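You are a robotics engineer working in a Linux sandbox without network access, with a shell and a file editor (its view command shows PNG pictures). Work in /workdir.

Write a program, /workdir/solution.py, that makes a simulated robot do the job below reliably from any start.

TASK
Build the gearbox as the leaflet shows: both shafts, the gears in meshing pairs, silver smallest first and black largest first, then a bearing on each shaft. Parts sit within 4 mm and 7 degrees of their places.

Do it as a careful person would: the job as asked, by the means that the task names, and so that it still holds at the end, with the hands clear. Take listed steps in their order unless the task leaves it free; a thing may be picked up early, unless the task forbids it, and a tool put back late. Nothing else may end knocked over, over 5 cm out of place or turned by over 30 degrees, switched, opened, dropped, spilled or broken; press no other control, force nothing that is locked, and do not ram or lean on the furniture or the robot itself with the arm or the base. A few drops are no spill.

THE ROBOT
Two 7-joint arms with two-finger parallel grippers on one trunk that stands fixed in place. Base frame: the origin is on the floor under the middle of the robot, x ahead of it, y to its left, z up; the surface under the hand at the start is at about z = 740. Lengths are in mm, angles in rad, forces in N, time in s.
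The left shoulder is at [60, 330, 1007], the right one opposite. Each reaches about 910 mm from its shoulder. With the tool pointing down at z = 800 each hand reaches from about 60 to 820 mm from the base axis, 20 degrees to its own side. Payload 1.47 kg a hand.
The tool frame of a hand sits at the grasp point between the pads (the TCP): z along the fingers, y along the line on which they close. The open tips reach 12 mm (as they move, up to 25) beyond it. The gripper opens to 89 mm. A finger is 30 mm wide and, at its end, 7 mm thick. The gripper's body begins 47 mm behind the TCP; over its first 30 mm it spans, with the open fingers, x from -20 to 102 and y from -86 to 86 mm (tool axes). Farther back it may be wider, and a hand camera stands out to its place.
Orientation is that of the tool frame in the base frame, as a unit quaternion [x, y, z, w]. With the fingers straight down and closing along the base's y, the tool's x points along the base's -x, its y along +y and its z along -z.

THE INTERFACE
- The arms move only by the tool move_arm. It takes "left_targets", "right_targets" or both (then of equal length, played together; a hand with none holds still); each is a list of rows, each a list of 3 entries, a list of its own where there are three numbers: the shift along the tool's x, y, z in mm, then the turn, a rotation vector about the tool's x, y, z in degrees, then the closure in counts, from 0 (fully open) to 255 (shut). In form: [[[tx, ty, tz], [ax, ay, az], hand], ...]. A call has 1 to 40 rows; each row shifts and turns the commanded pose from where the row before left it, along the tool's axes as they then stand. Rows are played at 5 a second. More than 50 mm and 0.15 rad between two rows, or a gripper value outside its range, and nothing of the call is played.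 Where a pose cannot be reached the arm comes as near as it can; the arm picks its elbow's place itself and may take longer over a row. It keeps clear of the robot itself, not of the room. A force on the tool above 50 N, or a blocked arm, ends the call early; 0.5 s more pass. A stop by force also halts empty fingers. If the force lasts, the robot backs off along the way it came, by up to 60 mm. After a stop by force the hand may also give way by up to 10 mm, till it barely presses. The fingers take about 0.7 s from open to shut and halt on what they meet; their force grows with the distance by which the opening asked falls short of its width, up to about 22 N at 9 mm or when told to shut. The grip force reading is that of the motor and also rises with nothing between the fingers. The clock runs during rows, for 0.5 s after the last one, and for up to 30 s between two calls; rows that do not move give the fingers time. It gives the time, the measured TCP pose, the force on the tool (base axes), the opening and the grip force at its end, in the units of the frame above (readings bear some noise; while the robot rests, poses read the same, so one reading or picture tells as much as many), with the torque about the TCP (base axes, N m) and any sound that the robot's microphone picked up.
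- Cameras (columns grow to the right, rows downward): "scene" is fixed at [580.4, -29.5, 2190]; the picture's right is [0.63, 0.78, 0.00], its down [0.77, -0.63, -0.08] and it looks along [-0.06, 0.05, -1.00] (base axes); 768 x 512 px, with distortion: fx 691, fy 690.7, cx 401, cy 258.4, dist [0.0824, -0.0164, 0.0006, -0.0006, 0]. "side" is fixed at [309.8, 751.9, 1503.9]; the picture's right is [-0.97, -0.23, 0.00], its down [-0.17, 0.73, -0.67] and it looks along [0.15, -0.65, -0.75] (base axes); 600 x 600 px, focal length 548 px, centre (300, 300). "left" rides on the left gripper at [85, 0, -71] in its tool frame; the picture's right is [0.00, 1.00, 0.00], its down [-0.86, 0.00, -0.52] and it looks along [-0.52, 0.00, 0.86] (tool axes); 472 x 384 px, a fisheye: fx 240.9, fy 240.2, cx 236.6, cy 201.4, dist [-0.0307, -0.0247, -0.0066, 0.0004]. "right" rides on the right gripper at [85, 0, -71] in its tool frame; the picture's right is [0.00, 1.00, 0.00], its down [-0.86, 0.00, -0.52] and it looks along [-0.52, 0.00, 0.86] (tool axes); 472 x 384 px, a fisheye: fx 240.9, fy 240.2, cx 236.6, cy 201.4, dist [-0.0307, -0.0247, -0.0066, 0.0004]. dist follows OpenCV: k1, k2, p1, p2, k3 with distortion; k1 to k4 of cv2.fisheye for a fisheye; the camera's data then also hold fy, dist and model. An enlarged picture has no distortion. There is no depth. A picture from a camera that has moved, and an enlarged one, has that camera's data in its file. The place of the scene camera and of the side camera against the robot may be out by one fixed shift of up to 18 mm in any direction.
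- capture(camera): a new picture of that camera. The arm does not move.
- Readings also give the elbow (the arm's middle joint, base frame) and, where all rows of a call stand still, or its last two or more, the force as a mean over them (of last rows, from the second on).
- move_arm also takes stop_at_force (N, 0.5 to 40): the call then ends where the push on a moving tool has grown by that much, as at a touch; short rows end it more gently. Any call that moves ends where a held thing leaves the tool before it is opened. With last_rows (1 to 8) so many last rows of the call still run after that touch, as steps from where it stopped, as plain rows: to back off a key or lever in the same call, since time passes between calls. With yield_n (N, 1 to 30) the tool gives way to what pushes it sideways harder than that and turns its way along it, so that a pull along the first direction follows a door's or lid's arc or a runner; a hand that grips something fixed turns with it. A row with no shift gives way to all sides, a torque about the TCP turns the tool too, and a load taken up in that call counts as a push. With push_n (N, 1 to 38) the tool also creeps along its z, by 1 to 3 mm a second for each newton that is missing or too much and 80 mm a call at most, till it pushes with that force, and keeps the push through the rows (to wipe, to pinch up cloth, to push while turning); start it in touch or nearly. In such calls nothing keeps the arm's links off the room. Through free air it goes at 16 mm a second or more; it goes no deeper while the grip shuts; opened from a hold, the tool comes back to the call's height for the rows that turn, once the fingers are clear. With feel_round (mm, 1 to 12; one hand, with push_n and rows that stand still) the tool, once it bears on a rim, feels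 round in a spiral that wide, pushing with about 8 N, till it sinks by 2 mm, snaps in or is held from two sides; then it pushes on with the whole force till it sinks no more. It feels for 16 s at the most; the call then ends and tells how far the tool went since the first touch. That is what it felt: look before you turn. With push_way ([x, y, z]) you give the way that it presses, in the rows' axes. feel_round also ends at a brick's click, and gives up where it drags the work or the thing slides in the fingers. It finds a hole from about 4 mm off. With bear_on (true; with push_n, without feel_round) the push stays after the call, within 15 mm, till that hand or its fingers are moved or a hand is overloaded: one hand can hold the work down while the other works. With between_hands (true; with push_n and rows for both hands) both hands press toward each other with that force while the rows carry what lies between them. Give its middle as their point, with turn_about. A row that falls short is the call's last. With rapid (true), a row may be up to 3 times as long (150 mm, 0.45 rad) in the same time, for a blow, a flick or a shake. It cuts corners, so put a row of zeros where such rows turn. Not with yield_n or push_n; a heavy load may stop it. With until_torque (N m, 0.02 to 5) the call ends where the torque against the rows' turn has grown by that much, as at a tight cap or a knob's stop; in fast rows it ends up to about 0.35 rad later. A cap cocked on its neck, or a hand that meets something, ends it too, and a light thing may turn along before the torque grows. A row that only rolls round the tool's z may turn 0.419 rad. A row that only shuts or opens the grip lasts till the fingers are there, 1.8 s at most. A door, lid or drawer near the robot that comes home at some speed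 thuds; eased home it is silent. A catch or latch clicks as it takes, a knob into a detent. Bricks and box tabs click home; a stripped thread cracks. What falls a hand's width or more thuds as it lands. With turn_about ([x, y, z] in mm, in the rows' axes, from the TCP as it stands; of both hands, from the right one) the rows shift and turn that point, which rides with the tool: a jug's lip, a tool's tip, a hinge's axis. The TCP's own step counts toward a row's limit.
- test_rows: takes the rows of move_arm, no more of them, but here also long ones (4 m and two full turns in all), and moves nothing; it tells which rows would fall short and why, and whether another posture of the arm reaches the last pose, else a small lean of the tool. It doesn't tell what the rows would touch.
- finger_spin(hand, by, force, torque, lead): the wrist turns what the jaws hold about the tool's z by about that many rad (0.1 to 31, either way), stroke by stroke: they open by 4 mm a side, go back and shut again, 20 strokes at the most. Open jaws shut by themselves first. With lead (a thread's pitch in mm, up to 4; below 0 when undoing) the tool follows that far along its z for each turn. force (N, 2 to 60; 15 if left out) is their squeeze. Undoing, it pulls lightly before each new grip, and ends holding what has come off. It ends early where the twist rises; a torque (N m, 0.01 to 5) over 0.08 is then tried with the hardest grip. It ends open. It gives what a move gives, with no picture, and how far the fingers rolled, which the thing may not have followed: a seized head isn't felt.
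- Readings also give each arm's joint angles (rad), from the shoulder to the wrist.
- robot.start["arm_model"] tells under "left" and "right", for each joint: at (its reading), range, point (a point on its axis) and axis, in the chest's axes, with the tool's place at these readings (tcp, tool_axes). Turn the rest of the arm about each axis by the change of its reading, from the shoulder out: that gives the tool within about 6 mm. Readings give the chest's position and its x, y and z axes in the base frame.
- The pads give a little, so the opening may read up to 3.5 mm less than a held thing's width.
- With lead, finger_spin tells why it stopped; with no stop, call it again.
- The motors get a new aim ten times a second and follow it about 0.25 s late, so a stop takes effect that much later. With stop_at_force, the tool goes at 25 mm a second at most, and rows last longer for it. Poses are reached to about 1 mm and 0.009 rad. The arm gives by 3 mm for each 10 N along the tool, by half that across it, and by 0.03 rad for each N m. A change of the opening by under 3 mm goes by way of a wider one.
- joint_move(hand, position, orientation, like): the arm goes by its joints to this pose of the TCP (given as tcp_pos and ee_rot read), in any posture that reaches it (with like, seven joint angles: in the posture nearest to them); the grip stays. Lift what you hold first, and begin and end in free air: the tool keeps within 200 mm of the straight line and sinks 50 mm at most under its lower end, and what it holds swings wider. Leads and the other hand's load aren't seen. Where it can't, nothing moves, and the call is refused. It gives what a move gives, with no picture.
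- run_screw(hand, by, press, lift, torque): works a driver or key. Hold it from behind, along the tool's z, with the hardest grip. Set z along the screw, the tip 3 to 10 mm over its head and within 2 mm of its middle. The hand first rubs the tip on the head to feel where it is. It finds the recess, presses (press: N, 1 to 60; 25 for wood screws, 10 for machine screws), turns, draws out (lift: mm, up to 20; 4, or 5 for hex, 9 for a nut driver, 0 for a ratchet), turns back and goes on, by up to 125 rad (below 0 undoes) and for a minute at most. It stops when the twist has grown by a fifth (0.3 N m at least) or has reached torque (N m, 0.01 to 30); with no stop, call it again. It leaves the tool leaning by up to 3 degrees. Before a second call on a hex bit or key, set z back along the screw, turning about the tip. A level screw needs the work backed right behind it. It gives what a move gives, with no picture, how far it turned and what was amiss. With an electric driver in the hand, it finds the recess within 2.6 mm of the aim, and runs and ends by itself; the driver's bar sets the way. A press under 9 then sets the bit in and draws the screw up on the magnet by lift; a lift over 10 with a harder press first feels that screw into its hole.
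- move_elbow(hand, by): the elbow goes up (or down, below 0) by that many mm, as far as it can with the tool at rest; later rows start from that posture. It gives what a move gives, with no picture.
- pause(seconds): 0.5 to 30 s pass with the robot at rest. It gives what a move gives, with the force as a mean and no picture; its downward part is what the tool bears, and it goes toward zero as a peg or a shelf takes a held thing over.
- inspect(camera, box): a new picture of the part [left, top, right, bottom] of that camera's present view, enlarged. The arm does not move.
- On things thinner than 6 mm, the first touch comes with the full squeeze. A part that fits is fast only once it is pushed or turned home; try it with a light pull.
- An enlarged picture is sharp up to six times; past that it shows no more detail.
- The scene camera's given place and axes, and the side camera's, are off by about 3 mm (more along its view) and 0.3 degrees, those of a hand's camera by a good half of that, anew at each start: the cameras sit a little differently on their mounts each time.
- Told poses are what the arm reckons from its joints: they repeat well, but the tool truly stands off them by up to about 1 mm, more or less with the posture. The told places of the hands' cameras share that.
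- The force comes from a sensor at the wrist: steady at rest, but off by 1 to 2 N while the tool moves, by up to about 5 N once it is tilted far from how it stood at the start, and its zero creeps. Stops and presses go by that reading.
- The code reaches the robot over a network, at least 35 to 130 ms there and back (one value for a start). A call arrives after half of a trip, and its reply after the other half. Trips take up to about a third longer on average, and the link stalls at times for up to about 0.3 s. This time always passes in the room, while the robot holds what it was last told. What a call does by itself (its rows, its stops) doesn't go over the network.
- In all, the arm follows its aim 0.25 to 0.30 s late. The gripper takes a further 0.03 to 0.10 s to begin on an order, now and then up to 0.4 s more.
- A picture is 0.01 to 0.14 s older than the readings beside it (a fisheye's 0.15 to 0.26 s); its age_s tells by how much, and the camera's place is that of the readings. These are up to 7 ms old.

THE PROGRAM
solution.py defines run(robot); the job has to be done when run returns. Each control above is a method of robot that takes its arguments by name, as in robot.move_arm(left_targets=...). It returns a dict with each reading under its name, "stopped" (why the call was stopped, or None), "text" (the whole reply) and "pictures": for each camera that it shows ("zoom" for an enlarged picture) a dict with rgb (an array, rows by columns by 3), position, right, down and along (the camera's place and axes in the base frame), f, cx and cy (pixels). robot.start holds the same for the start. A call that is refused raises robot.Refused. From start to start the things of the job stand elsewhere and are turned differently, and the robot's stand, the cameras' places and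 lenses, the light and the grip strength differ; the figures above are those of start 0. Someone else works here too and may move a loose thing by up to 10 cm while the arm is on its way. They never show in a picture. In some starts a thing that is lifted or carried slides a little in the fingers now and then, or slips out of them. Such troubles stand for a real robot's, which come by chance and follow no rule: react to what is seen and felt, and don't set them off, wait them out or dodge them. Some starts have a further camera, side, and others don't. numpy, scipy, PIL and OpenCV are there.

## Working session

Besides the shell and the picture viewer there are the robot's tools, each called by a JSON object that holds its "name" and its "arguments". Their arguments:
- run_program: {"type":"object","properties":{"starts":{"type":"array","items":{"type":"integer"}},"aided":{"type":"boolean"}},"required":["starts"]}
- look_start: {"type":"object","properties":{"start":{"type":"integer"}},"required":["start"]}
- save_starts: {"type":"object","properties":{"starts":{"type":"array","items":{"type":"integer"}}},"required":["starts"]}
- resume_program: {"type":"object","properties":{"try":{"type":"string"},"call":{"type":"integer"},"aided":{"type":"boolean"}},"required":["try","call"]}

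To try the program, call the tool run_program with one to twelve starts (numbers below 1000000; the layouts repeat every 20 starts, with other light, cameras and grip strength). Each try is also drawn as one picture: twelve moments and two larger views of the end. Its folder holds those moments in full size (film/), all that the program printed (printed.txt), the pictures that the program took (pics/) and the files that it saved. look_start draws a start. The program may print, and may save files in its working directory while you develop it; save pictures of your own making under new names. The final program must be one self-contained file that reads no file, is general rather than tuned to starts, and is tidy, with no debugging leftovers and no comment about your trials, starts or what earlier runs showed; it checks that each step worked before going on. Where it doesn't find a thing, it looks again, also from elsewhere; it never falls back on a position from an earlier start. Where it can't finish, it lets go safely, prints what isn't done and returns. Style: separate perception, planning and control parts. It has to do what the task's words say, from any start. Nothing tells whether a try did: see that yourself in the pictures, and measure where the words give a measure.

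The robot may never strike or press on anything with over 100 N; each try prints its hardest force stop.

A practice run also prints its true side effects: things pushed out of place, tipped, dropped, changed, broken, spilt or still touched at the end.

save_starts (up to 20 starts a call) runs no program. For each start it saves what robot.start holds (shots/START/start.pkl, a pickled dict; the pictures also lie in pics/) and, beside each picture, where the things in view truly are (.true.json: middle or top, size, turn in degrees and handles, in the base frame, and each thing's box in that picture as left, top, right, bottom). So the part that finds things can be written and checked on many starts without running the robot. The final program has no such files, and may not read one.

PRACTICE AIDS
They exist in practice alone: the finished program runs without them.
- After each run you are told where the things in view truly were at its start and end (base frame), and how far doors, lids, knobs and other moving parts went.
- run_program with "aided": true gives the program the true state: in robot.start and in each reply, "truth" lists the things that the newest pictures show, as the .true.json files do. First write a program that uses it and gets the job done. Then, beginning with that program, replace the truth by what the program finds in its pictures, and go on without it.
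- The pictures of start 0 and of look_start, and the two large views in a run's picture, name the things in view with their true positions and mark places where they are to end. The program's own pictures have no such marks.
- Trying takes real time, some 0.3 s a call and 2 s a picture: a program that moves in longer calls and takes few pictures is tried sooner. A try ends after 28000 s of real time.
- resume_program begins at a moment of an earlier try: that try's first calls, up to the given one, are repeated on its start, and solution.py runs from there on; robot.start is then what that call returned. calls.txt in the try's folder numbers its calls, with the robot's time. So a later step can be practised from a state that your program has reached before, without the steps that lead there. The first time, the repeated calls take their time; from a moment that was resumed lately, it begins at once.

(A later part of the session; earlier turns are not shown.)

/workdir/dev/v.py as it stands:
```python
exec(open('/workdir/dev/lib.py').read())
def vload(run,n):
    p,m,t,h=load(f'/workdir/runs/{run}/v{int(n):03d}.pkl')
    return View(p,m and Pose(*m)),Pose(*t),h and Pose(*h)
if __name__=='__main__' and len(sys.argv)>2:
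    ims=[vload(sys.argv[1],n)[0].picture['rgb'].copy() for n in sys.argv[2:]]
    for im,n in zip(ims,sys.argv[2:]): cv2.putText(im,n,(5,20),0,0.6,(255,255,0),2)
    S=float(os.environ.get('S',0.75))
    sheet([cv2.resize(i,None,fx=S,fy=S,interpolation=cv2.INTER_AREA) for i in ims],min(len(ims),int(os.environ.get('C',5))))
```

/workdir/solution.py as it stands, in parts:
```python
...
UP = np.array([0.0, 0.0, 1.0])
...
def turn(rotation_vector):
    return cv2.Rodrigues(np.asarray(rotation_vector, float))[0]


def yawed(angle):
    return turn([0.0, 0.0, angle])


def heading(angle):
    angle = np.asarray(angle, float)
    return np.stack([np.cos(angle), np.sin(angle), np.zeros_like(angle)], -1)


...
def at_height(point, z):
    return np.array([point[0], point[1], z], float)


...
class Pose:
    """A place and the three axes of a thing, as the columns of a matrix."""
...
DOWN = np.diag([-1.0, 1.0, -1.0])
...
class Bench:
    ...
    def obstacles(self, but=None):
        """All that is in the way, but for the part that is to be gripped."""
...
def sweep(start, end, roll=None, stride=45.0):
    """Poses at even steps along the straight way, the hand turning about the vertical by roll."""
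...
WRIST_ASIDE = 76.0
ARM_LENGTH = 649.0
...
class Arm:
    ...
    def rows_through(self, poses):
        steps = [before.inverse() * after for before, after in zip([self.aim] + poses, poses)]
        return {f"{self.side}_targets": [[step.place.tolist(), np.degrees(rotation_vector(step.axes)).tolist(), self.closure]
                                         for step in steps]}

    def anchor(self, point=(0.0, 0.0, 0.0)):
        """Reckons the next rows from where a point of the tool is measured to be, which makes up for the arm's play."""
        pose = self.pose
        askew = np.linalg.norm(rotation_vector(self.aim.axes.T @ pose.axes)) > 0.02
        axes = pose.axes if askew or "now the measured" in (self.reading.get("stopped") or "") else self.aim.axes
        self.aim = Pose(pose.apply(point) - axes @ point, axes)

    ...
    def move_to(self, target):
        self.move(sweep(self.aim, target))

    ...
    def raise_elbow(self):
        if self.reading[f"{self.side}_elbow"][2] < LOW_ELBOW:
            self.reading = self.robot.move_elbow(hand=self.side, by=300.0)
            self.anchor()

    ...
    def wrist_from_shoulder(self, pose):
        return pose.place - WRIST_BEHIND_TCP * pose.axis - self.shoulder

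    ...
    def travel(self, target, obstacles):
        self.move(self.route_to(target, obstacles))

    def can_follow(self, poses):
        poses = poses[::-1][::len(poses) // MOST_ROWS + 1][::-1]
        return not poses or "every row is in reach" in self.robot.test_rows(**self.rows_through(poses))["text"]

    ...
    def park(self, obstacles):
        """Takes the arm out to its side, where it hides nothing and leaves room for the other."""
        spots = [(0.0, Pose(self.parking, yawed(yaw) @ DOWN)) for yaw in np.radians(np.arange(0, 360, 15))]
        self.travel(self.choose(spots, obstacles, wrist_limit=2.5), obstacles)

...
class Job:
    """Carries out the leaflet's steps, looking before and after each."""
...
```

{"name": "run_program", "arguments": {"starts": [51,69,68,65,60,53]}}

```text
start 51: the program ran to its end; ended at 514 s after 329 calls; force stops 0; side effects: none; picture: runs/017_start51/film.png
truly, at the start (base frame, mm): crankcase half middle [569.0, -148.0, 768.0], turned -81.0 degrees; main shaft middle [578.0, 137.0, 805.0], turned -90.0 degrees; smallest silver gear middle [526.0, 273.0, 747.0], turned -90.0 degrees; small silver gear middle [467.0, 185.0, 754.0], turned 123.0 degrees; large silver gear middle [423.0, -208.0, 747.0], turned 7.0 degrees; largest silver gear middle [382.0, 131.0, 756.0], turned -128.0 degrees; ball bearing middle [628.0, 108.0, 751.0], turned -42.0 degrees; lay shaft middle [583.0, -449.0, 800.0], turned -94.0 degrees; largest black gear middle [407.0, -340.0, 756.0], turned -44.0 degrees; large black gear middle [366.0, -118.0, 747.0], turned -23.0 degrees; small black gear middle [498.0, -551.0, 747.0], turned -172.0 degrees; smallest black gear middle [546.0, -401.0, 756.0],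 turned -1.0 degrees; ball bearing middle [584.0, -533.0, 745.0], turned -16.0 degrees; main shaft board middle [490.0, 95.0, 755.0], turned -90.0 degrees; sweet wrapper middle [633.0, 259.0, 740.0], its own corners [[611.0, 256.0, 740.0], [649.0, 245.0, 740.0], [655.0, 262.0, 740.0], [617.0, 274.0, 740.0]], 100% lying open; fallen leaf middle [355.0, 342.0, 742.0], turned -125.0 degrees
truly, at the end (base frame, mm): crankcase half middle [569.0, -148.0, 768.0], turned -81.0 degrees; main shaft middle [572.0, -170.0, 810.0], turned 119.0 degrees; smallest silver gear middle [572.0, -170.0, 786.0], turned -169.0 degrees; small silver gear middle [572.0, -170.0, 800.0], turned -58.0 degrees; large silver gear middle [572.0, -170.0, 814.0], turned -148.0 degrees; largest silver gear middle [572.0, -170.0, 828.0], turned -42.0 degrees; ball bearing middle [578.0, -210.0, 840.0], turned 48.0 degrees; lay shaft middle [578.0, -210.0, 805.0], turned 100.0 degrees; largest black gear middle [578.0, -210.0, 786.0], turned -119.0 degrees; large black gear middle [578.0, -210.0, 800.0], turned -179.0 degrees; small black gear middle [578.0, -210.0, 814.0], turned 14.0 degrees; smallest black gear middle [579.0, -210.0, 828.0], turned -177.0 degrees; ball bearing middle [572.0, -170.0, 840.0], turned 150.0 degrees; fallen leaf middle [420.0, 430.0, 742.0], turned 153.0 degrees; fallen leaf middle [355.0, 342.0, 742.0], turned -125.0 degrees
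truly, parts that move: choke knob slides from 0 (shut) to 13 (open) mm: 0 at the start, 0 to 0 on the way, 0 at the end
The gearbox is built.

start 69: the program ran to its end; ended at 550 s after 361 calls; force stops 0; side effects: none; picture: runs/017_start69/film.png
truly, at the start (base frame, mm): crankcase half middle [521.0, -140.0, 768.0], turned -89.0 degrees; main shaft middle [578.0, 137.0, 805.0], turned -90.0 degrees; smallest silver gear middle [339.0, 112.0, 747.0], turned 176.0 degrees; small silver gear middle [453.0, 249.0, 747.0], turned 141.0 degrees; large silver gear middle [363.0, 49.0, 756.0], turned -67.0 degrees; largest silver gear middle [492.0, 53.0, 756.0], turned -21.0 degrees; ball bearing middle [574.0, 283.0, 745.0], turned -123.0 degrees; lay shaft middle [578.0, -457.0, 800.0], turned -90.0 degrees; largest black gear middle [381.0, -165.0, 747.0], turned 30.0 degrees; large black gear middle [394.0, -267.0, 747.0], turned -83.0 degrees; small black gear middle [517.0, -581.0, 747.0], turned -111.0 degrees; smallest black gear middle [369.0, -348.0, 756.0], turned -31.0 degrees; ball bearing middle [647.0, -228.0, 745.0], turned -40.0 degrees; main shaft board middle [490.0, 95.0, 755.0], turned -90.0 degrees; fallen leaf middle [355.0, 342.0, 742.0], turned -125.0 degrees
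truly, at the end (base frame, mm): crankcase half middle [521.0, -140.0, 768.0], turned -89.0 degrees; main shaft middle [522.0, -162.0, 810.0], turned -23.0 degrees; smallest silver gear middle [522.0, -162.0, 786.0], turned -86.0 degrees; small silver gear middle [522.0, -162.0, 800.0], turned 137.0 degrees; large silver gear middle [522.0, -162.0, 814.0], turned 100.0 degrees; largest silver gear middle [521.0, -162.0, 828.0], turned 146.0 degrees; ball bearing middle [523.0, -202.0, 840.0], turned 82.0 degrees; lay shaft middle [523.0, -202.0, 805.0], turned -87.0 degrees; largest black gear middle [523.0, -202.0, 786.0], turned -63.0 degrees; large black gear middle [523.0, -202.0, 800.0], turned -67.0 degrees; small black gear middle [523.0, -202.0, 814.0], turned 84.0 degrees; smallest black gear middle [522.0, -202.0, 828.0], turned 156.0 degrees; ball bearing middle [521.0, -162.0, 840.0], turned -176.0 degrees; fallen leaf middle [420.0, 430.0, 742.0], turned 153.0 degrees; fallen leaf middle [355.0, 342.0, 742.0], turned -125.0 degrees
ball bearing on the lay seat: no fitting pose is in the left arm's reach
The gearbox is built.

start 68: the program ran to its end; ended at 512 s after 330 calls; force stops 0; side effects: none; picture: runs/017_start68/film.png
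truly, at the start (base frame, mm): crankcase half middle [436.0, -174.0, 768.0], turned -100.0 degrees; main shaft middle [528.0, 137.0, 805.0], turned -90.0 degrees; smallest silver gear middle [293.0, -20.0, 747.0], turned -29.0 degrees; small silver gear middle [419.0, 2.0, 753.0], turned -115.0 degrees; large silver gear middle [339.0, 266.0, 747.0], turned 90.0 degrees; largest silver gear middle [498.0, 13.0, 756.0], turned -156.0 degrees; ball bearing middle [566.0, 5.0, 751.0], turned 145.0 degrees; lay shaft middle [528.0, -457.0, 800.0], turned -90.0 degrees; largest black gear middle [417.0, -596.0, 747.0], turned 56.0 degrees; large black gear middle [385.0, -491.0, 756.0], turned 52.0 degrees; small black gear middle [473.0, -467.0, 756.0], turned 93.0 degrees; smallest black gear middle [305.0, -541.0, 747.0], turned -158.0 degrees; ball bearing middle [581.0, -497.0, 750.0], turned -20.0 degrees; lay shaft board middle [440.0, -415.0, 755.0], turned -90.0 degrees; main shaft board middle [440.0, 95.0, 755.0], turned -90.0 degrees; big screwdriver middle [657.0, -661.0, 753.0], turned 33.0 degrees
truly, at the end (base frame, mm): crankcase half middle [436.0, -174.0, 768.0], turned -100.0 degrees; main shaft middle [432.0, -195.0, 810.0], turned -98.0 degrees; small silver gear middle [432.0, -195.0, 800.0], turned -133.0 degrees; large silver gear middle [432.0, -195.0, 814.0], turned 174.0 degrees; largest silver gear middle [432.0, -195.0, 828.0], turned -13.0 degrees; ball bearing middle [425.0, -235.0, 840.0], turned -50.0 degrees; lay shaft middle [425.0, -235.0, 805.0], turned 119.0 degrees; largest black gear middle [425.0, -235.0, 786.0], turned -134.0 degrees; large black gear middle [425.0, -235.0, 800.0], turned -130.0 degrees; small black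 gear middle [425.0, -235.0, 814.0], turned 132.0 degrees; smallest black gear middle [425.0, -235.0, 828.0], turned 23.0 degrees; ball bearing middle [432.0, -196.0, 840.0], turned 55.0 degrees; fallen leaf middle [370.0, 430.0, 742.0], turned 153.0 degrees; fallen leaf middle [305.0, 342.0, 742.0], turned -125.0 degrees; lay shaft board middle [440.0, -415.0, 755.0], turned -90.0 degrees
truly, parts that move: choke knob slides from 0 (shut) to 13 (open) mm: 0 at the start, 0 to 0 on the way, 0 at the end
The gearbox is built.

start 65: the program ran to its end; ended at 514 s after 339 calls; force stops 0; side effects: none; picture: runs/017_start65/film.png
truly, at the start (base frame, mm): crankcase half middle [410.0, -10.0, 768.0], turned -90.0 degrees; main shaft middle [478.0, 287.0, 805.0], turned -90.0 degrees; smallest silver gear middle [391.0, 273.0, 756.0], turned -151.0 degrees; small silver gear middle [378.0, 379.0, 747.0], turned -67.0 degrees; large silver gear middle [250.0, 98.0, 747.0], turned 3.0 degrees; largest silver gear middle [282.0, 344.0, 751.0], turned 81.0 degrees; ball bearing middle [554.0, 109.0, 745.0], turned 15.0 degrees; lay shaft middle [472.0, -297.0, 800.0], turned -91.0 degrees; largest black gear middle [400.0, -301.0, 756.0], turned -101.0 degrees; large black gear middle [291.0, -43.0, 747.0], turned 33.0 degrees; small black gear middle [412.0, -409.0, 747.0], turned -61.0 degrees; smallest black gear middle [233.0, -303.0, 747.0], turned -65.0 degrees; ball bearing middle [581.0, -177.0, 745.0], turned 166.0 degrees; pebble middle [512.0, 397.0, 742.0], turned -40.0 degrees; sweet wrapper middle [533.0, 409.0, 740.0], its own corners [[511.0, 406.0, 740.0], [549.0, 395.0, 740.0], [555.0, 412.0, 740.0], [516.0,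 424.0, 740.0]], 100% lying open; gearbox leaflet middle [695.0, 124.0, 873.0], turned -91.0 degrees
truly, at the end (base frame, mm): crankcase half middle [410.0, -10.0, 768.0], turned -90.0 degrees; main shaft middle [410.0, -32.0, 810.0], turned -86.0 degrees; smallest silver gear middle [410.0, -32.0, 786.0], turned -150.0 degrees; small silver gear middle [410.0, -32.0, 800.0], turned -79.0 degrees; large silver gear middle [410.0, -32.0, 814.0], turned -167.0 degrees; largest silver gear middle [410.0, -32.0, 828.0], turned 73.0 degrees; ball bearing middle [410.0, -72.0, 840.0], turned 82.0 degrees; lay shaft middle [410.0, -72.0, 805.0], turned -93.0 degrees; largest black gear middle [410.0, -72.0, 786.0], turned -61.0 degrees; large black gear middle [410.0, -72.0, 800.0], turned 105.0 degrees; small black gear middle [410.0, -72.0, 814.0], turned -54.0 degrees; smallest black gear middle [410.0, -72.0, 828.0], turned -140.0 degrees; ball bearing middle [410.0, -32.0, 840.0], turned -46.0 degrees; fallen leaf middle [320.0, 580.0, 742.0], turned 153.0 degrees; fallen leaf middle [255.0, 492.0, 742.0], turned -125.0 degrees
truly, parts that move: choke knob slides from 0 (shut) to 13 (open) mm: 0 at the start, 0 to 0 on the way, 0 at the end
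The gearbox is built.

start 60: the program ran to its end; ended at 621 s after 388 calls; force stops 0; side effects: none; picture: runs/017_start60/film.png
truly, at the start (base frame, mm): crankcase half middle [502.0, 47.0, 768.0], turned 96.0 degrees; main shaft middle [578.0, 337.0, 805.0], turned -90.0 degrees; smallest silver gear middle [548.0, 449.0, 747.0], turned -105.0 degrees; small silver gear middle [447.0, 362.0, 756.0], turned 7.0 degrees; large silver gear middle [502.0, 266.0, 756.0], turned -139.0 degrees; largest silver gear middle [429.0, 432.0, 747.0], turned -150.0 degrees; ball bearing middle [628.0, 353.0, 751.0], turned 127.0 degrees; lay shaft middle [578.0, -257.0, 800.0], turned -90.0 degrees; largest black gear middle [520.0, -152.0, 756.0], turned 21.0 degrees; large black gear middle [346.0, -49.0, 747.0], turned -143.0 degrees; small black gear middle [500.0, -363.0, 747.0], turned 150.0 degrees; smallest black gear middle [352.0, -333.0, 747.0], turned 151.0 degrees; ball bearing middle [708.0, -276.0, 745.0], turned 25.0 degrees; main shaft board middle [490.0, 295.0, 755.0], turned -90.0 degrees; lay shaft board middle [490.0, -215.0, 755.0], turned -90.0 degrees; pebble middle [612.0, 447.0, 742.0], turned -40.0 degrees
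truly, at the end (base frame, mm): crankcase half middle [502.0, 47.0, 768.0], turned 96.0 degrees; main shaft middle [500.0, 68.0, 810.0], turned -175.0 degrees; smallest silver gear middle [500.0, 68.0, 786.0], turned -111.0 degrees; small silver gear middle [500.0, 68.0, 800.0], turned 9.0 degrees; large silver gear middle [500.0, 68.0, 814.0], turned 47.0 degrees; largest silver gear middle [500.0, 69.0, 828.0], turned -155.0 degrees; ball bearing middle [495.0, 108.0, 840.0], turned 56.0 degrees; lay shaft middle [495.0, 108.0, 805.0], turned 115.0 degrees; largest black gear middle [495.0, 108.0, 786.0], turned 36.0 degrees; large black gear middle [495.0, 109.0, 800.0], turned 102.0 degrees; small black gear middle [495.0, 108.0, 814.0], turned -130.0 degrees; smallest black gear middle [496.0, 108.0, 828.0], turned 154.0 degrees; ball bearing middle [500.0, 68.0, 840.0], turned -92.0 degrees; fallen leaf middle [355.0, 542.0, 742.0], turned -125.0 degrees; fallen leaf middle [420.0, 630.0, 742.0], turned 153.0 degrees
truly, parts that move: choke knob slides from 0 (shut) to 13 (open) mm: 0 at the start, 0 to 0 on the way, 0 at the end; idle screw turns from 0 (shut) to 540 (open) degrees: 180 at the start, 180 to 180 on the way, 180 at the end; throttle lever turns from 0 (shut) to 75 (open) degrees: -0 at the start, -0 to -0 on the way, -0 at the end
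largest black gear on the lay seat: the largest black gear does not sit in its place
The gearbox is built.

start 53: the program ran to its end; ended at 542 s after 352 calls; force stops 0; side effects: none; picture: runs/017_start53/film.png
truly, at the start (base frame, mm): crankcase half middle [559.0, -18.0, 768.0], turned 93.0 degrees; main shaft middle [628.0, 287.0, 805.0], turned -90.0 degrees; smallest silver gear middle [525.0, 170.0, 756.0], turned 18.0 degrees; small silver gear middle [383.0, 270.0, 747.0], turned 32.0 degrees; large silver gear middle [438.0, -25.0, 747.0], turned -10.0 degrees; largest silver gear middle [531.0, 287.0, 756.0], turned -109.0 degrees; ball bearing middle [670.0, 164.0, 752.0], turned 55.0 degrees; lay shaft middle [645.0, -319.0, 800.0], turned -91.0 degrees; largest black gear middle [433.0, -100.0, 747.0], turned -103.0 degrees; large black gear middle [564.0, -229.0, 756.0], turned -68.0 degrees; small black gear middle [542.0, -436.0, 747.0], turned -93.0 degrees; smallest black gear middle [422.0, -378.0, 747.0], turned 53.0 degrees; ball bearing middle [704.0, -144.0, 745.0], turned 101.0 degrees; lay shaft board middle [558.0, -275.0, 755.0], turned -91.0 degrees; main shaft board middle [540.0, 245.0, 755.0], turned -90.0 degrees
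truly, at the end (base frame, mm): crankcase half middle [559.0, -18.0, 768.0], turned 93.0 degrees; main shaft middle [558.0, 4.0, 810.0], turned 176.0 degrees; smallest silver gear middle [558.0, 4.0, 786.0], turned 11.0 degrees; small silver gear middle [558.0, 4.0, 800.0], turned -43.0 degrees; large silver gear middle [557.0, 4.0, 814.0], turned 103.0 degrees; largest silver gear middle [558.0, 4.0, 828.0], turned -121.0 degrees; ball bearing middle [556.0, 44.0, 840.0], turned 2.0 degrees; lay shaft middle [556.0, 44.0, 805.0], turned 79.0 degrees; largest black gear middle [556.0, 44.0, 786.0], turned -69.0 degrees; large black gear middle [556.0, 44.0, 800.0], turned -50.0 degrees; small black gear middle [556.0, 44.0, 814.0], turned 99.0 degrees; smallest black gear middle [556.0, 44.0, 828.0], turned 64.0 degrees; ball bearing middle [558.0, 4.0, 840.0], turned -97.0 degrees; fallen leaf middle [405.0, 492.0, 742.0], turned -125.0 degrees; fallen leaf middle [470.0, 580.0, 742.0], turned 153.0 degrees
truly, parts that move: choke knob slides from 0 (shut) to 13 (open) mm: 0 at the start, 0 to 0 on the way, 0 at the end
The gearbox is built.
```

```bash
cd /workdir; n=$(grep -n "OutOfReach" runs/017_start69/log.txt | head -1 | cut -d: -f1); sed -n "$((n-24)),$((n+30))p" runs/017_start69/log.txt | grep -v look_at | cut -c1-200
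```

```text
  play r t464 n4 <[ 522.44 -162.55  935.  ] tilt 0.0 yaw 75.0> err [ 0.36 -0.45 -0.9 ]/0.3 j7 -0.97 el 1292 F [0. 0. 0.] op 88.9 
  look_wide v071
  find_case_again <[ 522.26 -162.91  776.  ] tilt 0.0 yaw -88.8>
  see_fitted <ball bearing [ 522.39 -162.23  840.81] tilt 0.3 yaw 74.7 sc 0.71>
  check OK ball bearing on the main seat <[ 522.39 -162.23  840.81] tilt 0.3 yaw 74.7> off [0.13 0.68 0.81] cpu 82 mem 296
  play r t469 n16 <[ 200. -630. 1030.] tilt 0.0 yaw 75.0> err [-1.1  1.2  0.4]/0.3 j7 -1.85 el 1226 F [0. 0. 0.] op 88.9 
  play l t472 n15 <[574.05 275.61 905.  ] tilt 0.0 yaw 75.0> err [0.45 0.99 0.3 ]/0.3 j7 2.13 el 1136 F [0. 1. 0.] op 88.4 
  parts_on [<ball bearing [573.86 282.36 745.  ] tilt 0.0 yaw 98.6 sc 0.96>]
  find <ball bearing [573.86 282.36 745.  ] tilt 0.0 yaw 98.6 sc 0.96>
  choose 750 options, best 27.5, took 27.9
  play l t481 n5 <[572.52 275.72 832.51] tilt 5.7 yaw 78.6> err [ 0.48  0.08 -0.01]/0.3 j7 1.72 el 1266 F [0. 1. 0.] op 48.4 
  choose 746 options, best 22.9, took 22.9
  approach [<[573.93 282.07 767.83] tilt 5.7 yaw 84.0>, <ball bearing [573.96 282.35 745.  ] tilt 0.0 yaw 54.0 sc 0.98>] w 32+16
  play l t489 n17 <[573.93 282.07 767.83] tilt 5.7 yaw 84.0> err [ 0.27 -0.17 -1.63]/0.4 j7 2.08 el 1225 F [ 0.  1. -0.] op 48.4 
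  play l t491 n1 <[573.93 282.07 767.83] tilt 5.7 yaw 84.0> err [ 0.17 -0.07 -1.53]/0.4 j7 2.08 el 1225 F [-0.  1.  0.] op 32.0 
  play l t492 n4 <[573.93 282.07 797.83] tilt 5.7 yaw 84.0> err [ 0.17 -0.07 -0.63]/0.4 j7 2.04 el 1238 F [ 0.  1. -0.] op 32.0 
  pick <[-1.8  -0.   21.23] tilt 5.8 yaw 30.4>
  can_follow NO <[ 523.   -202.59  861.6 ] tilt 5.8 yaw -68.5>
  can_follow NO <[ 523.11 -202.57  861.6 ] tilt 5.8 yaw -88.5>
  can_follow NO <[ 523.22 -202.58  861.6 ] tilt 5.8 yaw -108.5>
  can_follow NO <[ 523.07 -203.23  861.6 ] tilt 5.8 yaw 81.5>
  !! choose OutOfReach("no fitting pose is in the left arm's reach")
  play l t496 n12 <[ 502.26   67.09 1010.  ] tilt 0.0 yaw 75.0> err [ 0.84  0.01 -0.1 ]/0.4 j7 2.02 el 1284 F [ 0.  1. -1.] op 32.0 
  play l t499 n10 <[422.57 118.86 796.78] tilt 0.0 yaw 80.0> err [-0.47 -0.46 -0.48]/0.4 j7 2.24 el 1281 F [-0.  1. -0.] op 32.0 
  play l t501 n11 <[422.57 118.86 764.78] tilt 0.0 yaw 80.0> err [ 0.13 -0.66 10.42]/0.5 j7 2.32 el 1270 F [0. 1. 1.] op 32.0 stopped in row 10 (left hand): changed by as much as was asked; the comman
  play l t502 n1 <[422.7 118.2 775.2] tilt 0.0 yaw 80.0> err [0. 0. 0.]/0.4 j7 2.32 el 1270 F [-0.  1.  0.] op 48.1 
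  set_down done
  play l t504 n7 <[422.7 118.2 905. ] tilt 0.0 yaw 80.0> err [-0.4  0.5 -0.2]/0.2 j7 1.72 el 1296 F [0. 1. 0.] op 48.1 
  play l t508 n17 <[ 200.  630. 1030.] tilt 0.0 yaw 75.0> err [-2.5 -1.3 -0.7]/0.5 j7 -0.07 el 1278 F [ 0.  1. -0.] op 48.1 
  play r t513 n21 <[422.26 117.09 905.  ] tilt 0.0 yaw 75.0> err [ 3.24 -1.49 -0.5 ]/0.2 j7 -0.31 el 1253 F [0. 0. 0.] op 88.9 
  play r t515 n4 <[422.26 117.09 905.  ] tilt 0.0 yaw 75.0> err [0.54 0.01 0.6 ]/0.2 j7 -0.31 el 1253 F [ 0. -0.  0.] op 88.9 
  parts_on [<ball bearing [424.29 116.69 754.  ] tilt 0.0 yaw 76.2 sc 0.98>]
  find <ball bearing [424.29 116.69 754.  ] tilt 0.0 yaw 76.2 sc 0.98>
  choose 756 options, best 16.8, took 17.0
  play r t519 n5 <[424.29 116.69 840.9 ] tilt 0.0 yaw 76.2> err [-0.49  0.11 -0.4 ]/0.2 j7 -0.30 el 1237 F [0. 0. 0.] op 48.4 
  choose 756 options, best 12.0, took 12.0
  approach [<[423.93 116.83 775.9 ] tilt 0.0 yaw 73.4>, <ball bearing [423.93 116.83 754.  ] tilt 0.0 yaw 63.4 sc 0.99>] w 32+16
  play r t525 n17 <[423.93 116.83 775.9 ] tilt 0.0 yaw 73.4> err [-0.13 -0.23 -0.8 ]/0.2 j7 -0.23 el 1214 F [0. 0. 0.] op 48.4 
  play r t526 n1 <[423.93 116.83 775.9 ] tilt 0.0 yaw 73.4> err [-0.13 -0.23 -0.6 ]/0.2 j7 -0.23 el 1215 F [0. 0. 0.] op 31.7 
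  play r t528 n4 <[423.93 116.83 805.9 ] tilt 0.0 yaw 73.4> err [-0.83  0.47 -0.8 ]/0.2 j7 -0.24 el 1226 F [ 0.  0. -0.] op 31.7 
  pick <[ 0.27  0.   21.3 ] tilt 0.0 yaw 10.0>
  play r t534 n26 <[ 523.07 -202.65  905.  ] tilt 0.0 yaw -78.7> err [-0.37 -0.95 -0.4 ]/0.4 j7 1.63 el 1292 F [ 0.  0. -0.] op 31.7 
  look_wide v078
  find_case_again <[ 522.14 -163.04  776.  ] tilt 0.0 yaw -88.7>
  see_held <ball bearing [ 522.83 -203.77  882.82] tilt 0.4 yaw -78.2 sc 0.87>
  measure_held <[ 0.29 -0.17 21.78] tilt 0.0 yaw -0.7>
  play r t536 n4 <[ 522.79 -202.79  905.  ] tilt 0.0 yaw -79.5> err [ 0.71 -0.31 -0.4 ]/0.4 j7 1.65 el 1293 F [ 0.  0. -0.] op 31.7 
  play r t537 n4 <[ 522.79 -202.79  885.78] tilt 0.0 yaw -79.5> err [-0.89  0.09 -0.48]/0.4 j7 1.65 el 1291 F [0. 0. 0.] op 31.7 
```

```bash
cd /workdir; n=$(grep -n "FAILED" runs/017_start60/log.txt | head -1 | cut -d: -f1); sed -n "$((n-22)),$((n+62))p" runs/017_start60/log.txt | cut -c1-220
```

```text
  play r t195 n12 <[495.05 107.58 905.  ] tilt 0.1 yaw 93.0> err [-0.85 -0.18  0.  ]/0.3 j7 -0.89 el 1230 F [-0.  0. -1.] op 57.2 
  look_wide v027
  find_case_again <[500.16  68.07 776.  ] tilt 0.0 yaw 96.2>
  look_at v028
  see_held <largest black gear [494.61 107.85 884.93] tilt 0.2 yaw 90.1 sc 0.47>
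  measure_held <[ 0.32  0.43 20.07] tilt 0.1 yaw -7.7>
  play r t196 n4 <[495.45 107.45 905.  ] tilt 0.1 yaw 95.2> err [ 0.25 -0.65 -0.5 ]/0.2 j7 -0.93 el 1229 F [-0.  0. -1.] op 57.2 
  play r t198 n4 <[495.45 107.45 886.07] tilt 0.1 yaw 95.2> err [0.35 0.85 0.13]/0.2 j7 -0.92 el 1225 F [-0.  0. -1.] op 57.2 
  play r t201 n23 <[495.45 107.45 809.  ] tilt 0.1 yaw 95.2> err [ 0.65 -0.95 44.3 ]/0.2 j7 -0.94 el 1217 F [ 0. -0. -2.] op 57.2 stopped in row 13 (right hand): changed by as much as was asked; the commanded pose now li
  play r t203 n5 <[495.48 107.43 856.31] tilt 0.1 yaw 99.2> err [-0.38  0.47  0.69]/0.2 j7 -1.00 el 1218 F [ 0. -2. -0.] op 57.2 
  play r t204 n25 <[495.48 107.43 809.  ] tilt 0.1 yaw 99.2> err [-0.08  0.17 47.1 ]/0.1 j7 -1.00 el 1218 F [ 0. -2. -2.] op 57.2 stopped in row 5 (right hand): changed by as much as was asked; the commanded pose now lie
  play r t206 n5 <[495.43 107.48 859.1 ] tilt 0.1 yaw 91.2> err [-0.33  0.02  0.5 ]/0.1 j7 -0.87 el 1219 F [ 0. -1. -1.] op 57.2 
  play r t208 n26 <[495.43 107.48 809.  ] tilt 0.1 yaw 91.2> err [ 0.57 -0.48 40.5 ]/0.1 j7 -0.87 el 1216 F [ 0. -2. -1.] op 57.2 stopped in row 9 (right hand): changed by as much as was asked; the commanded pose now lie
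  play r t210 n5 <[495.5  107.41 852.51] tilt 0.1 yaw 101.8> err [-0.5   0.09 -0.21]/0.2 j7 -1.03 el 1217 F [ 1. -3. -2.] op 57.2 
  play r t212 n22 <[495.5  107.41 809.  ] tilt 0.1 yaw 101.8> err [ 0.2  -0.51 37.8 ]/0.3 j7 -1.03 el 1216 F [ 2. -2. -4.] op 57.2 stopped in row 7 (right hand): changed by as much as was asked; the commanded pose now li
  play r t213 n1 <[495.7 106.9 846.8] tilt 0.1 yaw 101.8> err [-1.1  1.6  2.3]/0.3 j7 -1.04 el 1216 F [-0.  0.  0.] op 64.8 
  play r t214 n5 <[495.7 106.9 905. ] tilt 0.1 yaw 101.8> err [-1.4  1.4  2.1]/0.3 j7 -1.03 el 1228 F [-0.  0.  0.] op 64.8 
  play r t216 n4 <[495.85 107.84 905.  ] tilt 0.0 yaw 105.0> err [ 0.05  0.06 -0.5 ]/0.3 j7 -1.08 el 1229 F [-0.  0.  0.] op 88.9 
  look_wide v029
  find_case_again <[500.02  67.66 776.  ] tilt 0.0 yaw 96.2>
  look_at v030
  see_fitted <largest black gear [495.79 108.85 794.16] tilt 0.9 yaw 96.4 sc 0.34>
  check FAILED
  play r t220 n16 <[495.69 107.43 905.  ] tilt 0.0 yaw 15.0> err [0.81 0.77 0.  ]/0.1 j7 0.40 el 1223 F [-0.  0.  0.] op 88.9 
  look_wide v031
  find_case_again <[499.95  67.57 776.  ] tilt 0.0 yaw 96.2>
  look_at v032
  see_fitted <largest black gear [494.36 108.56 789.44] tilt 1.0 yaw 15.1 sc 0.33>
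  check FAILED
  play r t225 n21 <[ 200. -630. 1030.] tilt 0.0 yaw 15.0> err [ 0.6 -1.1 -0.7]/0.1 j7 -0.52 el 1137 F [-0.  0.  0.] op 88.9 
  play l t229 n17 <[494.36 108.56 909.44] tilt 0.0 yaw -75.0> err [-0.76  0.44 -1.94]/0.2 j7 -0.86 el 1290 F [-0. -0.  0.] op 88.6 
  look_at v033
  parts_on []
  play l t234 n5 <[506.64  65.4  915.  ] tilt 0.0 yaw -75.0> err [0.36 0.2  0.1 ]/0.2 j7 -0.81 el 1282 F [0. 0. 0.] op 88.6 
  look_at v034
  play l t238 n17 <[533.96 131.37 915.  ] tilt 0.0 yaw 30.0> err [0.04 0.23 0.6 ]/0.2 j7 0.84 el 1283 F [-0.  0.  0.] op 88.6 
  look_at v035
  play l t242 n15 <[472.49 147.84 915.  ] tilt 0.0 yaw 120.0> err [-0.29  0.06  0.4 ]/0.3 j7 2.52 el 1299 F [-0. -0.  0.] op 88.6 
  look_at v036
  play l t250 n37 <[456.02  86.37 915.  ] tilt 0.0 yaw -150.0> err [ 0.68 -0.37  0.3 ]/0.3 j7 -2.08 el 1297 F [-0. -0.  0.] op 88.6 
  look_at v037
  search_closely largest black gear at [494.99 108.87 792.71] -> <largest black gear [495.05 109.04 792.8 ] tilt 6.0 yaw 127.8 sc 0.48>  of [<largest black gear [495.05 109.04 792.8 ] tilt 6.0 yaw 127.8 sc 0.48>, <larges
  find <largest black gear [495.05 109.04 792.8 ] tilt 6.0 yaw 127.8 sc 0.48>
  choose 205 options, best 31.0, took 31.0
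  play l t277 n36 <[494.81 115.53 874.14] tilt 6.0 yaw 97.7> err [-0.41  0.37 -0.14]/0.3 j7 1.98 el 1290 F [-0.  0.  0.] op 65.5 
  approach [<[495.22 108.79 809.49] tilt 6.0 yaw 97.7>, <largest black gear [495.05 109.04 792.8 ] tilt 6.0 yaw 127.8 sc 0.48>] w 58+8
  play l t281 n17 <[495.22 108.79 809.49] tilt 6.0 yaw 97.7> err [-0.72 -0.29 -0.99]/0.3 j7 1.90 el 1273 F [-0. -0.  0.] op 65.5 
  play l t283 n1 <[495.22 108.79 809.49] tilt 6.0 yaw 97.7> err [ 0.28 -0.19 -0.39]/0.2 j7 1.89 el 1273 F [-1.  0.  3.] op 57.6 
  play l t284 n4 <[495.22 108.79 821.49] tilt 6.0 yaw 97.7> err [ 0.08  0.01 -2.39]/0.2 j7 1.91 el 1275 F [ 0. -0. -2.] op 57.6 
  play l t286 n4 <[495.22 108.79 851.49] tilt 6.0 yaw 97.7> err [-0.02  0.31 -0.19]/0.2 j7 1.96 el 1283 F [-0.  0. -1.] op 57.6 
  pick <[ 2.16 -0.   16.16] tilt 0.1 yaw -30.1>
  play l t287 n5 <[496.01 105.19 905.  ] tilt 0.1 yaw 99.5> err [ 0.09  0.01 -0.1 ]/0.3 j7 2.16 el 1288 F [-0.  0. -1.] op 57.6 
  look_wide v038
  find_case_again <[499.62  68.61 776.  ] tilt 0.0 yaw 96.4>
  look_at v039
  see_held <largest black gear [496.52 107.54 888.17] tilt 0.3 yaw 98.7 sc 0.62>
  measure_held <[ 2.14  0.8  16.74] tilt 0.1 yaw 1.0>
  play l t289 n4 <[494.94 106.07 905.  ] tilt 0.1 yaw 104.1> err [-0.24 -0.47 -1.  ]/0.2 j7 2.24 el 1290 F [-0.  0. -1.] op 57.6 
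  play l t291 n5 <[494.94 106.07 882.74] tilt 0.1 yaw 104.1> err [-0.44  0.43 -0.14]/0.2 j7 2.22 el 1287 F [-0. -0. -1.] op 57.6 
  play l t296 n22 <[494.94 106.07 809.  ] tilt 0.1 yaw 104.1> err [ 0.56 -0.47 -0.  ]/0.2 j7 2.16 el 1268 F [ 0.  0. -1.] op 57.6 
  play l t297 n1 <[494.94 106.07 809.  ] tilt 0.1 yaw 104.1> err [ 0.66 -0.57  0.2 ]/0.2 j7 2.16 el 1268 F [0. 0. 0.] op 65.9 
  play l t299 n6 <[494.94 106.07 905.  ] tilt 0.1 yaw 104.1> err [ 1.16 -0.07 -0.2 ]/0.2 j7 2.24 el 1290 F [-0.  0.  0.] op 65.9 
  play l t305 n27 <[495.19 108.36 905.  ] tilt 0.0 yaw -75.0> err [ 0.01 -0.66 -0.2 ]/0.3 j7 -0.85 el 1290 F [-0.  0.  0.] op 88.9 
  look_wide v040
  find_case_again <[499.58  68.17 776.  ] tilt 0.0 yaw 96.3>
  look_at v041
  see_fitted <largest black gear [494.72 107.64 785.98] tilt 0.1 yaw -70.4 sc 0.32>
  check OK largest black gear on the lay seat <[494.72 107.64 785.98] tilt 0.1 yaw -70.4> off [-0.46 -0.28 -0.02] cpu 70 mem 317
  play l t308 n10 <[445.12 361.38 905.  ] tilt 0.0 yaw -75.0> err [-0.02  0.62  1.  ]/0.3 j7 -1.27 el 1302 F [-0.  0.  0.] op 88.9 
  look_at v042
  parts_on [<small silver gear [446.01 361.79 756.  ] tilt 0.0 yaw -60.9 sc 0.70>]
  find <small silver gear [446.02 361.79 756.  ] tilt 0.0 yaw -105.7 sc 0.71>
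  choose 348 options, best 18.9, took 18.9
  play l t314 n8 <[445.71 357.8  840.61] tilt 0.0 yaw -94.4> err [0.59 0.1  0.39]/0.4 j7 -1.67 el 1303 F [0. 0. 0.] op 51.8 
  look_at v043
  choose 348 options, best 13.9, took 13.9
  approach [<[445.83 357.87 775.61] tilt 0.0 yaw -94.1>, <small silver gear [446.12 361.86 756.  ] tilt 0.0 yaw -105.4 sc 0.69>] w 36+16
  play l t320 n18 <[445.83 357.87 775.61] tilt 0.0 yaw -94.1> err [-0.33  0.03 -0.81]/0.3 j7 -1.81 el 1291 F [0. 0. 0.] op 51.8 
  play l t322 n1 <[445.83 357.87 775.61] tilt 0.0 yaw -94.1> err [-0.23  0.03 -0.71]/0.3 j7 -1.81 el 1291 F [-0.  0.  0.] op 35.3 
  play l t323 n4 <[445.83 357.87 805.61] tilt 0.0 yaw -94.1> err [-0.83  0.63 -0.41]/0.3 j7 -1.73 el 1297 F [ 0.  0. -1.] op 35.3 
  pick <[-3.91 -0.   18.92] tilt 0.2 yaw 11.3>
  play l t327 n14 <[499.42  64.18 905.  ] tilt 0.2 yaw -92.4> err [ 0.18 -1.28 -1.4 ]/0.3 j7 -1.11 el 1281 F [-0.  0. -0.] op 35.3 
  look_wide v044
  find_case_again <[499.49  68.17 776.  ] tilt 0.0 yaw 96.4>
  look_at v045
```

```bash
cd /workdir; C=4 S=0.8 python3 dev/v.py 017_start60 28 30 32 34 35 36 39 41; grep -n "lay shaft" runs/017_start60/log.txt | cut -c1-200 | tail -5
```

```text
54:  find <lay shaft [ 577.62 -257.44  771.  ] tilt 0.0 yaw -108.0 sc 0.74>
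59:  approach [<[ 577.96 -257.72  818.28] tilt 0.0 yaw -109.6>, <lay shaft [ 577.96 -257.72  771.  ] tilt 0.0 yaw -109.6 sc 0.83>] w 12+16
68:  see_held <lay shaft [496.23 106.49 858.7 ] tilt 0.1 yaw 84.4 sc 0.36>
79:  see_fitted <lay shaft [495.96 107.41 776.09] tilt 0.2 yaw 88.1 sc 0.46>
80:  check OK lay shaft on the lay seat <[495.96 107.41 776.09] tilt 0.2 yaw 88.1> off [ 0.3  -0.2   0.09] cpu 25 mem 317
```

View /tmp/m.png

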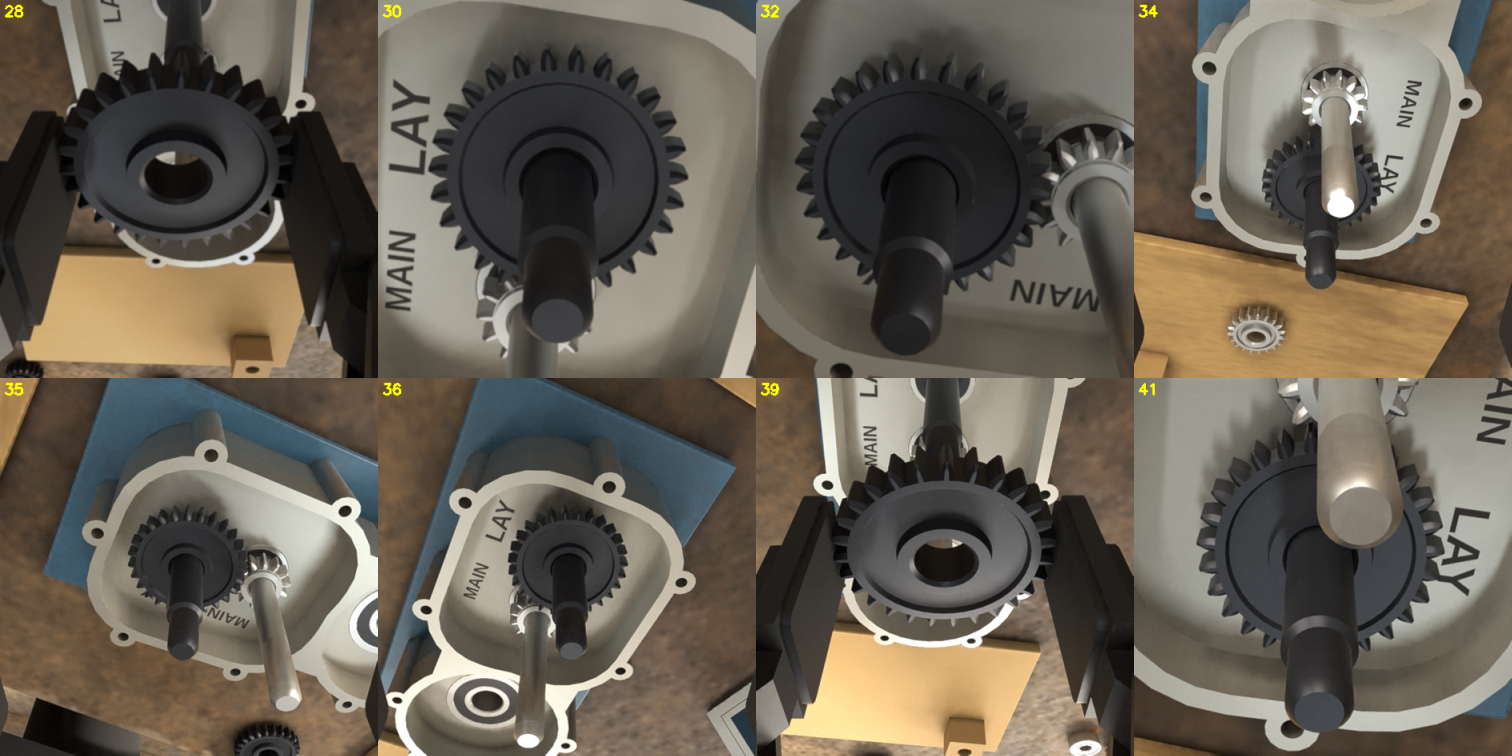

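```bash
cd /workdir; cat src/[a-z]_*.py > solution.py; cat >> solution.py <<'E'

def run(robot):
    job = Job(robot); arm = job.arms[0]
    job.arms[1].park(job.bench.obstacles())
    def slack(pose):
        x, y, z = arm.wrist_from_shoulder(pose) @ pose.axes
        return ARM_LENGTH - np.hypot(np.hypot(x, y) - WRIST_ASIDE, z)
    arm.move_to(Pose(np.array([480., 0., 960.]), yawed(-1.2) @ DOWN))
    out = heading(-0.85)
    for z in (820., 905., 960.):
        for lean in (0.0, 0.1, 0.3):
            for side in (0.0, 0.6) if lean else (0.0,):
                def pose(d): return Pose(at_height(arm.shoulder + d * out, z), turn(lean * np.cross(heading(-0.85 + side), UP)) @ yawed(-1.2) @ DOWN)
                lo, hi = 640., 860.
                for _ in range(6):
                    mid = (lo + hi) / 2
                    if arm.can_follow(sweep(arm.aim, pose(mid))): lo = mid
                    else: hi = mid
                print(z, lean, side, round(lo), 'slack %.0f' % slack(pose(lo)))
    print(robot.test_rows(**arm.rows_through(sweep(arm.aim, pose(hi + 5))))['text'][:600])
E
```

```text
(no output)
```

{"name": "run_program", "arguments": {"starts": [9], "aided": true}}

```text
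start 9: the program ran to its end; ended at 17 s after 94 calls; force stops 0; side effects: none; picture: runs/018_start9/film.png
truly, at the start (base frame, mm): crankcase half middle [521.0, -140.0, 768.0], turned -89.0 degrees; main shaft middle [578.0, 137.0, 805.0], turned -90.0 degrees; smallest silver gear middle [339.0, 112.0, 747.0], turned 176.0 degrees; small silver gear middle [453.0, 249.0, 747.0], turned 141.0 degrees; large silver gear middle [363.0, 49.0, 756.0], turned -67.0 degrees; largest silver gear middle [492.0, 53.0, 756.0], turned -21.0 degrees; ball bearing middle [574.0, 283.0, 745.0], turned -123.0 degrees; lay shaft middle [578.0, -457.0, 800.0], turned -90.0 degrees; largest black gear middle [381.0, -165.0, 747.0], turned 30.0 degrees; large black gear middle [394.0, -267.0, 747.0], turned -83.0 degrees; small black gear middle [517.0, -581.0, 747.0], turned -111.0 degrees; smallest black gear middle [369.0, -348.0, 756.0], turned -31.0 degrees; ball bearing middle [647.0, -228.0, 745.0], turned -40.0 degrees; main shaft board middle [490.0, 95.0, 755.0], turned -90.0 degrees; fallen leaf middle [355.0, 342.0, 742.0], turned -125.0 degrees; pebble middle [612.0, 247.0, 742.0], turned -40.0 degrees
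truly, at the end (base frame, mm): crankcase half middle [521.0, -140.0, 768.0], turned -89.0 degrees; main shaft middle [578.0, 137.0, 805.0], turned -90.0 degrees; smallest silver gear middle [339.0, 112.0, 747.0], turned 176.0 degrees; small silver gear middle [453.0, 249.0, 747.0], turned 141.0 degrees; large silver gear middle [363.0, 49.0, 756.0], turned -67.0 degrees; largest silver gear middle [492.0, 53.0, 756.0], turned -21.0 degrees; ball bearing middle [574.0, 283.0, 745.0], turned -123.0 degrees; lay shaft middle [578.0, -457.0, 800.0], turned -90.0 degrees; largest black gear middle [381.0, -165.0, 747.0], turned 30.0 degrees; large black gear middle [394.0, -267.0, 747.0], turned -83.0 degrees; small black gear middle [517.0, -581.0, 747.0], turned -111.0 degrees; smallest black gear middle [369.0, -348.0, 756.0], turned -31.0 degrees; ball bearing middle [647.0, -228.0, 745.0], turned -40.0 degrees; main shaft board middle [490.0, 95.0, 755.0], turned -90.0 degrees; gearbox leaflet middle [788.0, -15.0, 873.0], turned -92.0 degrees; pebble middle [612.0, 247.0, 742.0], turned -40.0 degrees
820.0 0.0 0.0 640 slack 82
820.0 0.1 0.0 640 slack 107
820.0 0.1 0.6 640 slack 102
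820.0 0.3 0.0 664 slack 130
820.0 0.3 0.6 640 slack 141
905.0 0.0 0.0 640 slack 67
905.0 0.1 0.0 640 slack 92
905.0 0.1 0.6 640 slack 88
905.0 0.3 0.0 661 slack 122
905.0 0.3 0.6 640 slack 129
960.0 0.0 0.0 640 slack 51
960.0 0.1 0.0 640 slack 76
960.0 0.1 0.6 640 slack 72
960.0 0.3 0.0 654 slack 114
960.0 0.3 0.6 640 slack 114
left hand would fall short: row 4 (row 4: joint 1 at its end (1 is at the shoulder); short by 31.0 mm and 0.052 rad; another posture of the arm reaches the last pose)
```

```bash
cd /workdir; cat src/[a-z]_*.py > solution.py; cat >> solution.py <<'E'

def run(robot):
    np.set_printoptions(precision=2, suppress=True, linewidth=200)
    job = Job(robot); arm = job.arms[0]; obs = job.bench.obstacles()
    def show(t): print(t, arm.pose.place.round(), np.array(arm.reading['left_joint angles']), np.round(arm.reading['left_elbow']))
    def go(x, y, z=930., yaw=1.3):
        try: arm.travel(Pose(np.array([x, y, z], float), yawed(yaw) @ DOWN), obs)
        except Setback as e: print('  ', e, arm.reading['text'][:200])
        show('go')
    def reach():
        out = []
        for a in (-1.0, -0.85, -0.6, 0.0):
            def pose(d): return Pose(at_height(arm.shoulder + d * heading(a), 905.), arm.aim.axes)
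            lo, hi = 480., 736.
            for _ in range(5):
                mid = (lo + hi) / 2
                if arm.can_follow(sweep(arm.aim, pose(mid))): lo = mid
                else: hi = mid
            out.append(lo)
        print('   reach', out)
    show('start'); job.arms[1].park(obs); reach()
    arm.park(obs); show('park'); reach()
    go(500, -100); reach()
    go(574, 282); reach()
    arm.raise_elbow(); show('raised'); reach()
    arm.reading = robot.move_elbow(hand='left', by=300.0); arm.anchor(); show('raised'); reach()
    go(280, 300); go(450, 0); reach()
    go(450, 550); go(450, 0); reach()
    arm.park(obs); show('park')
    arm.reading = robot.joint_move(hand='left', position=arm.reading['left_tcp_pos'], orientation=arm.reading['left_ee_rot'], like=[-1.1, -0.5, 0, 1.4, 0, 1.0, arm.reading['left_joint angles'][6]]); arm.anchor(); show('joint'); reach()
    go(500, -100); reach()
    arm.park(obs); show('park'); go(574, 282); reach()
E
```

```text
(no output)
```

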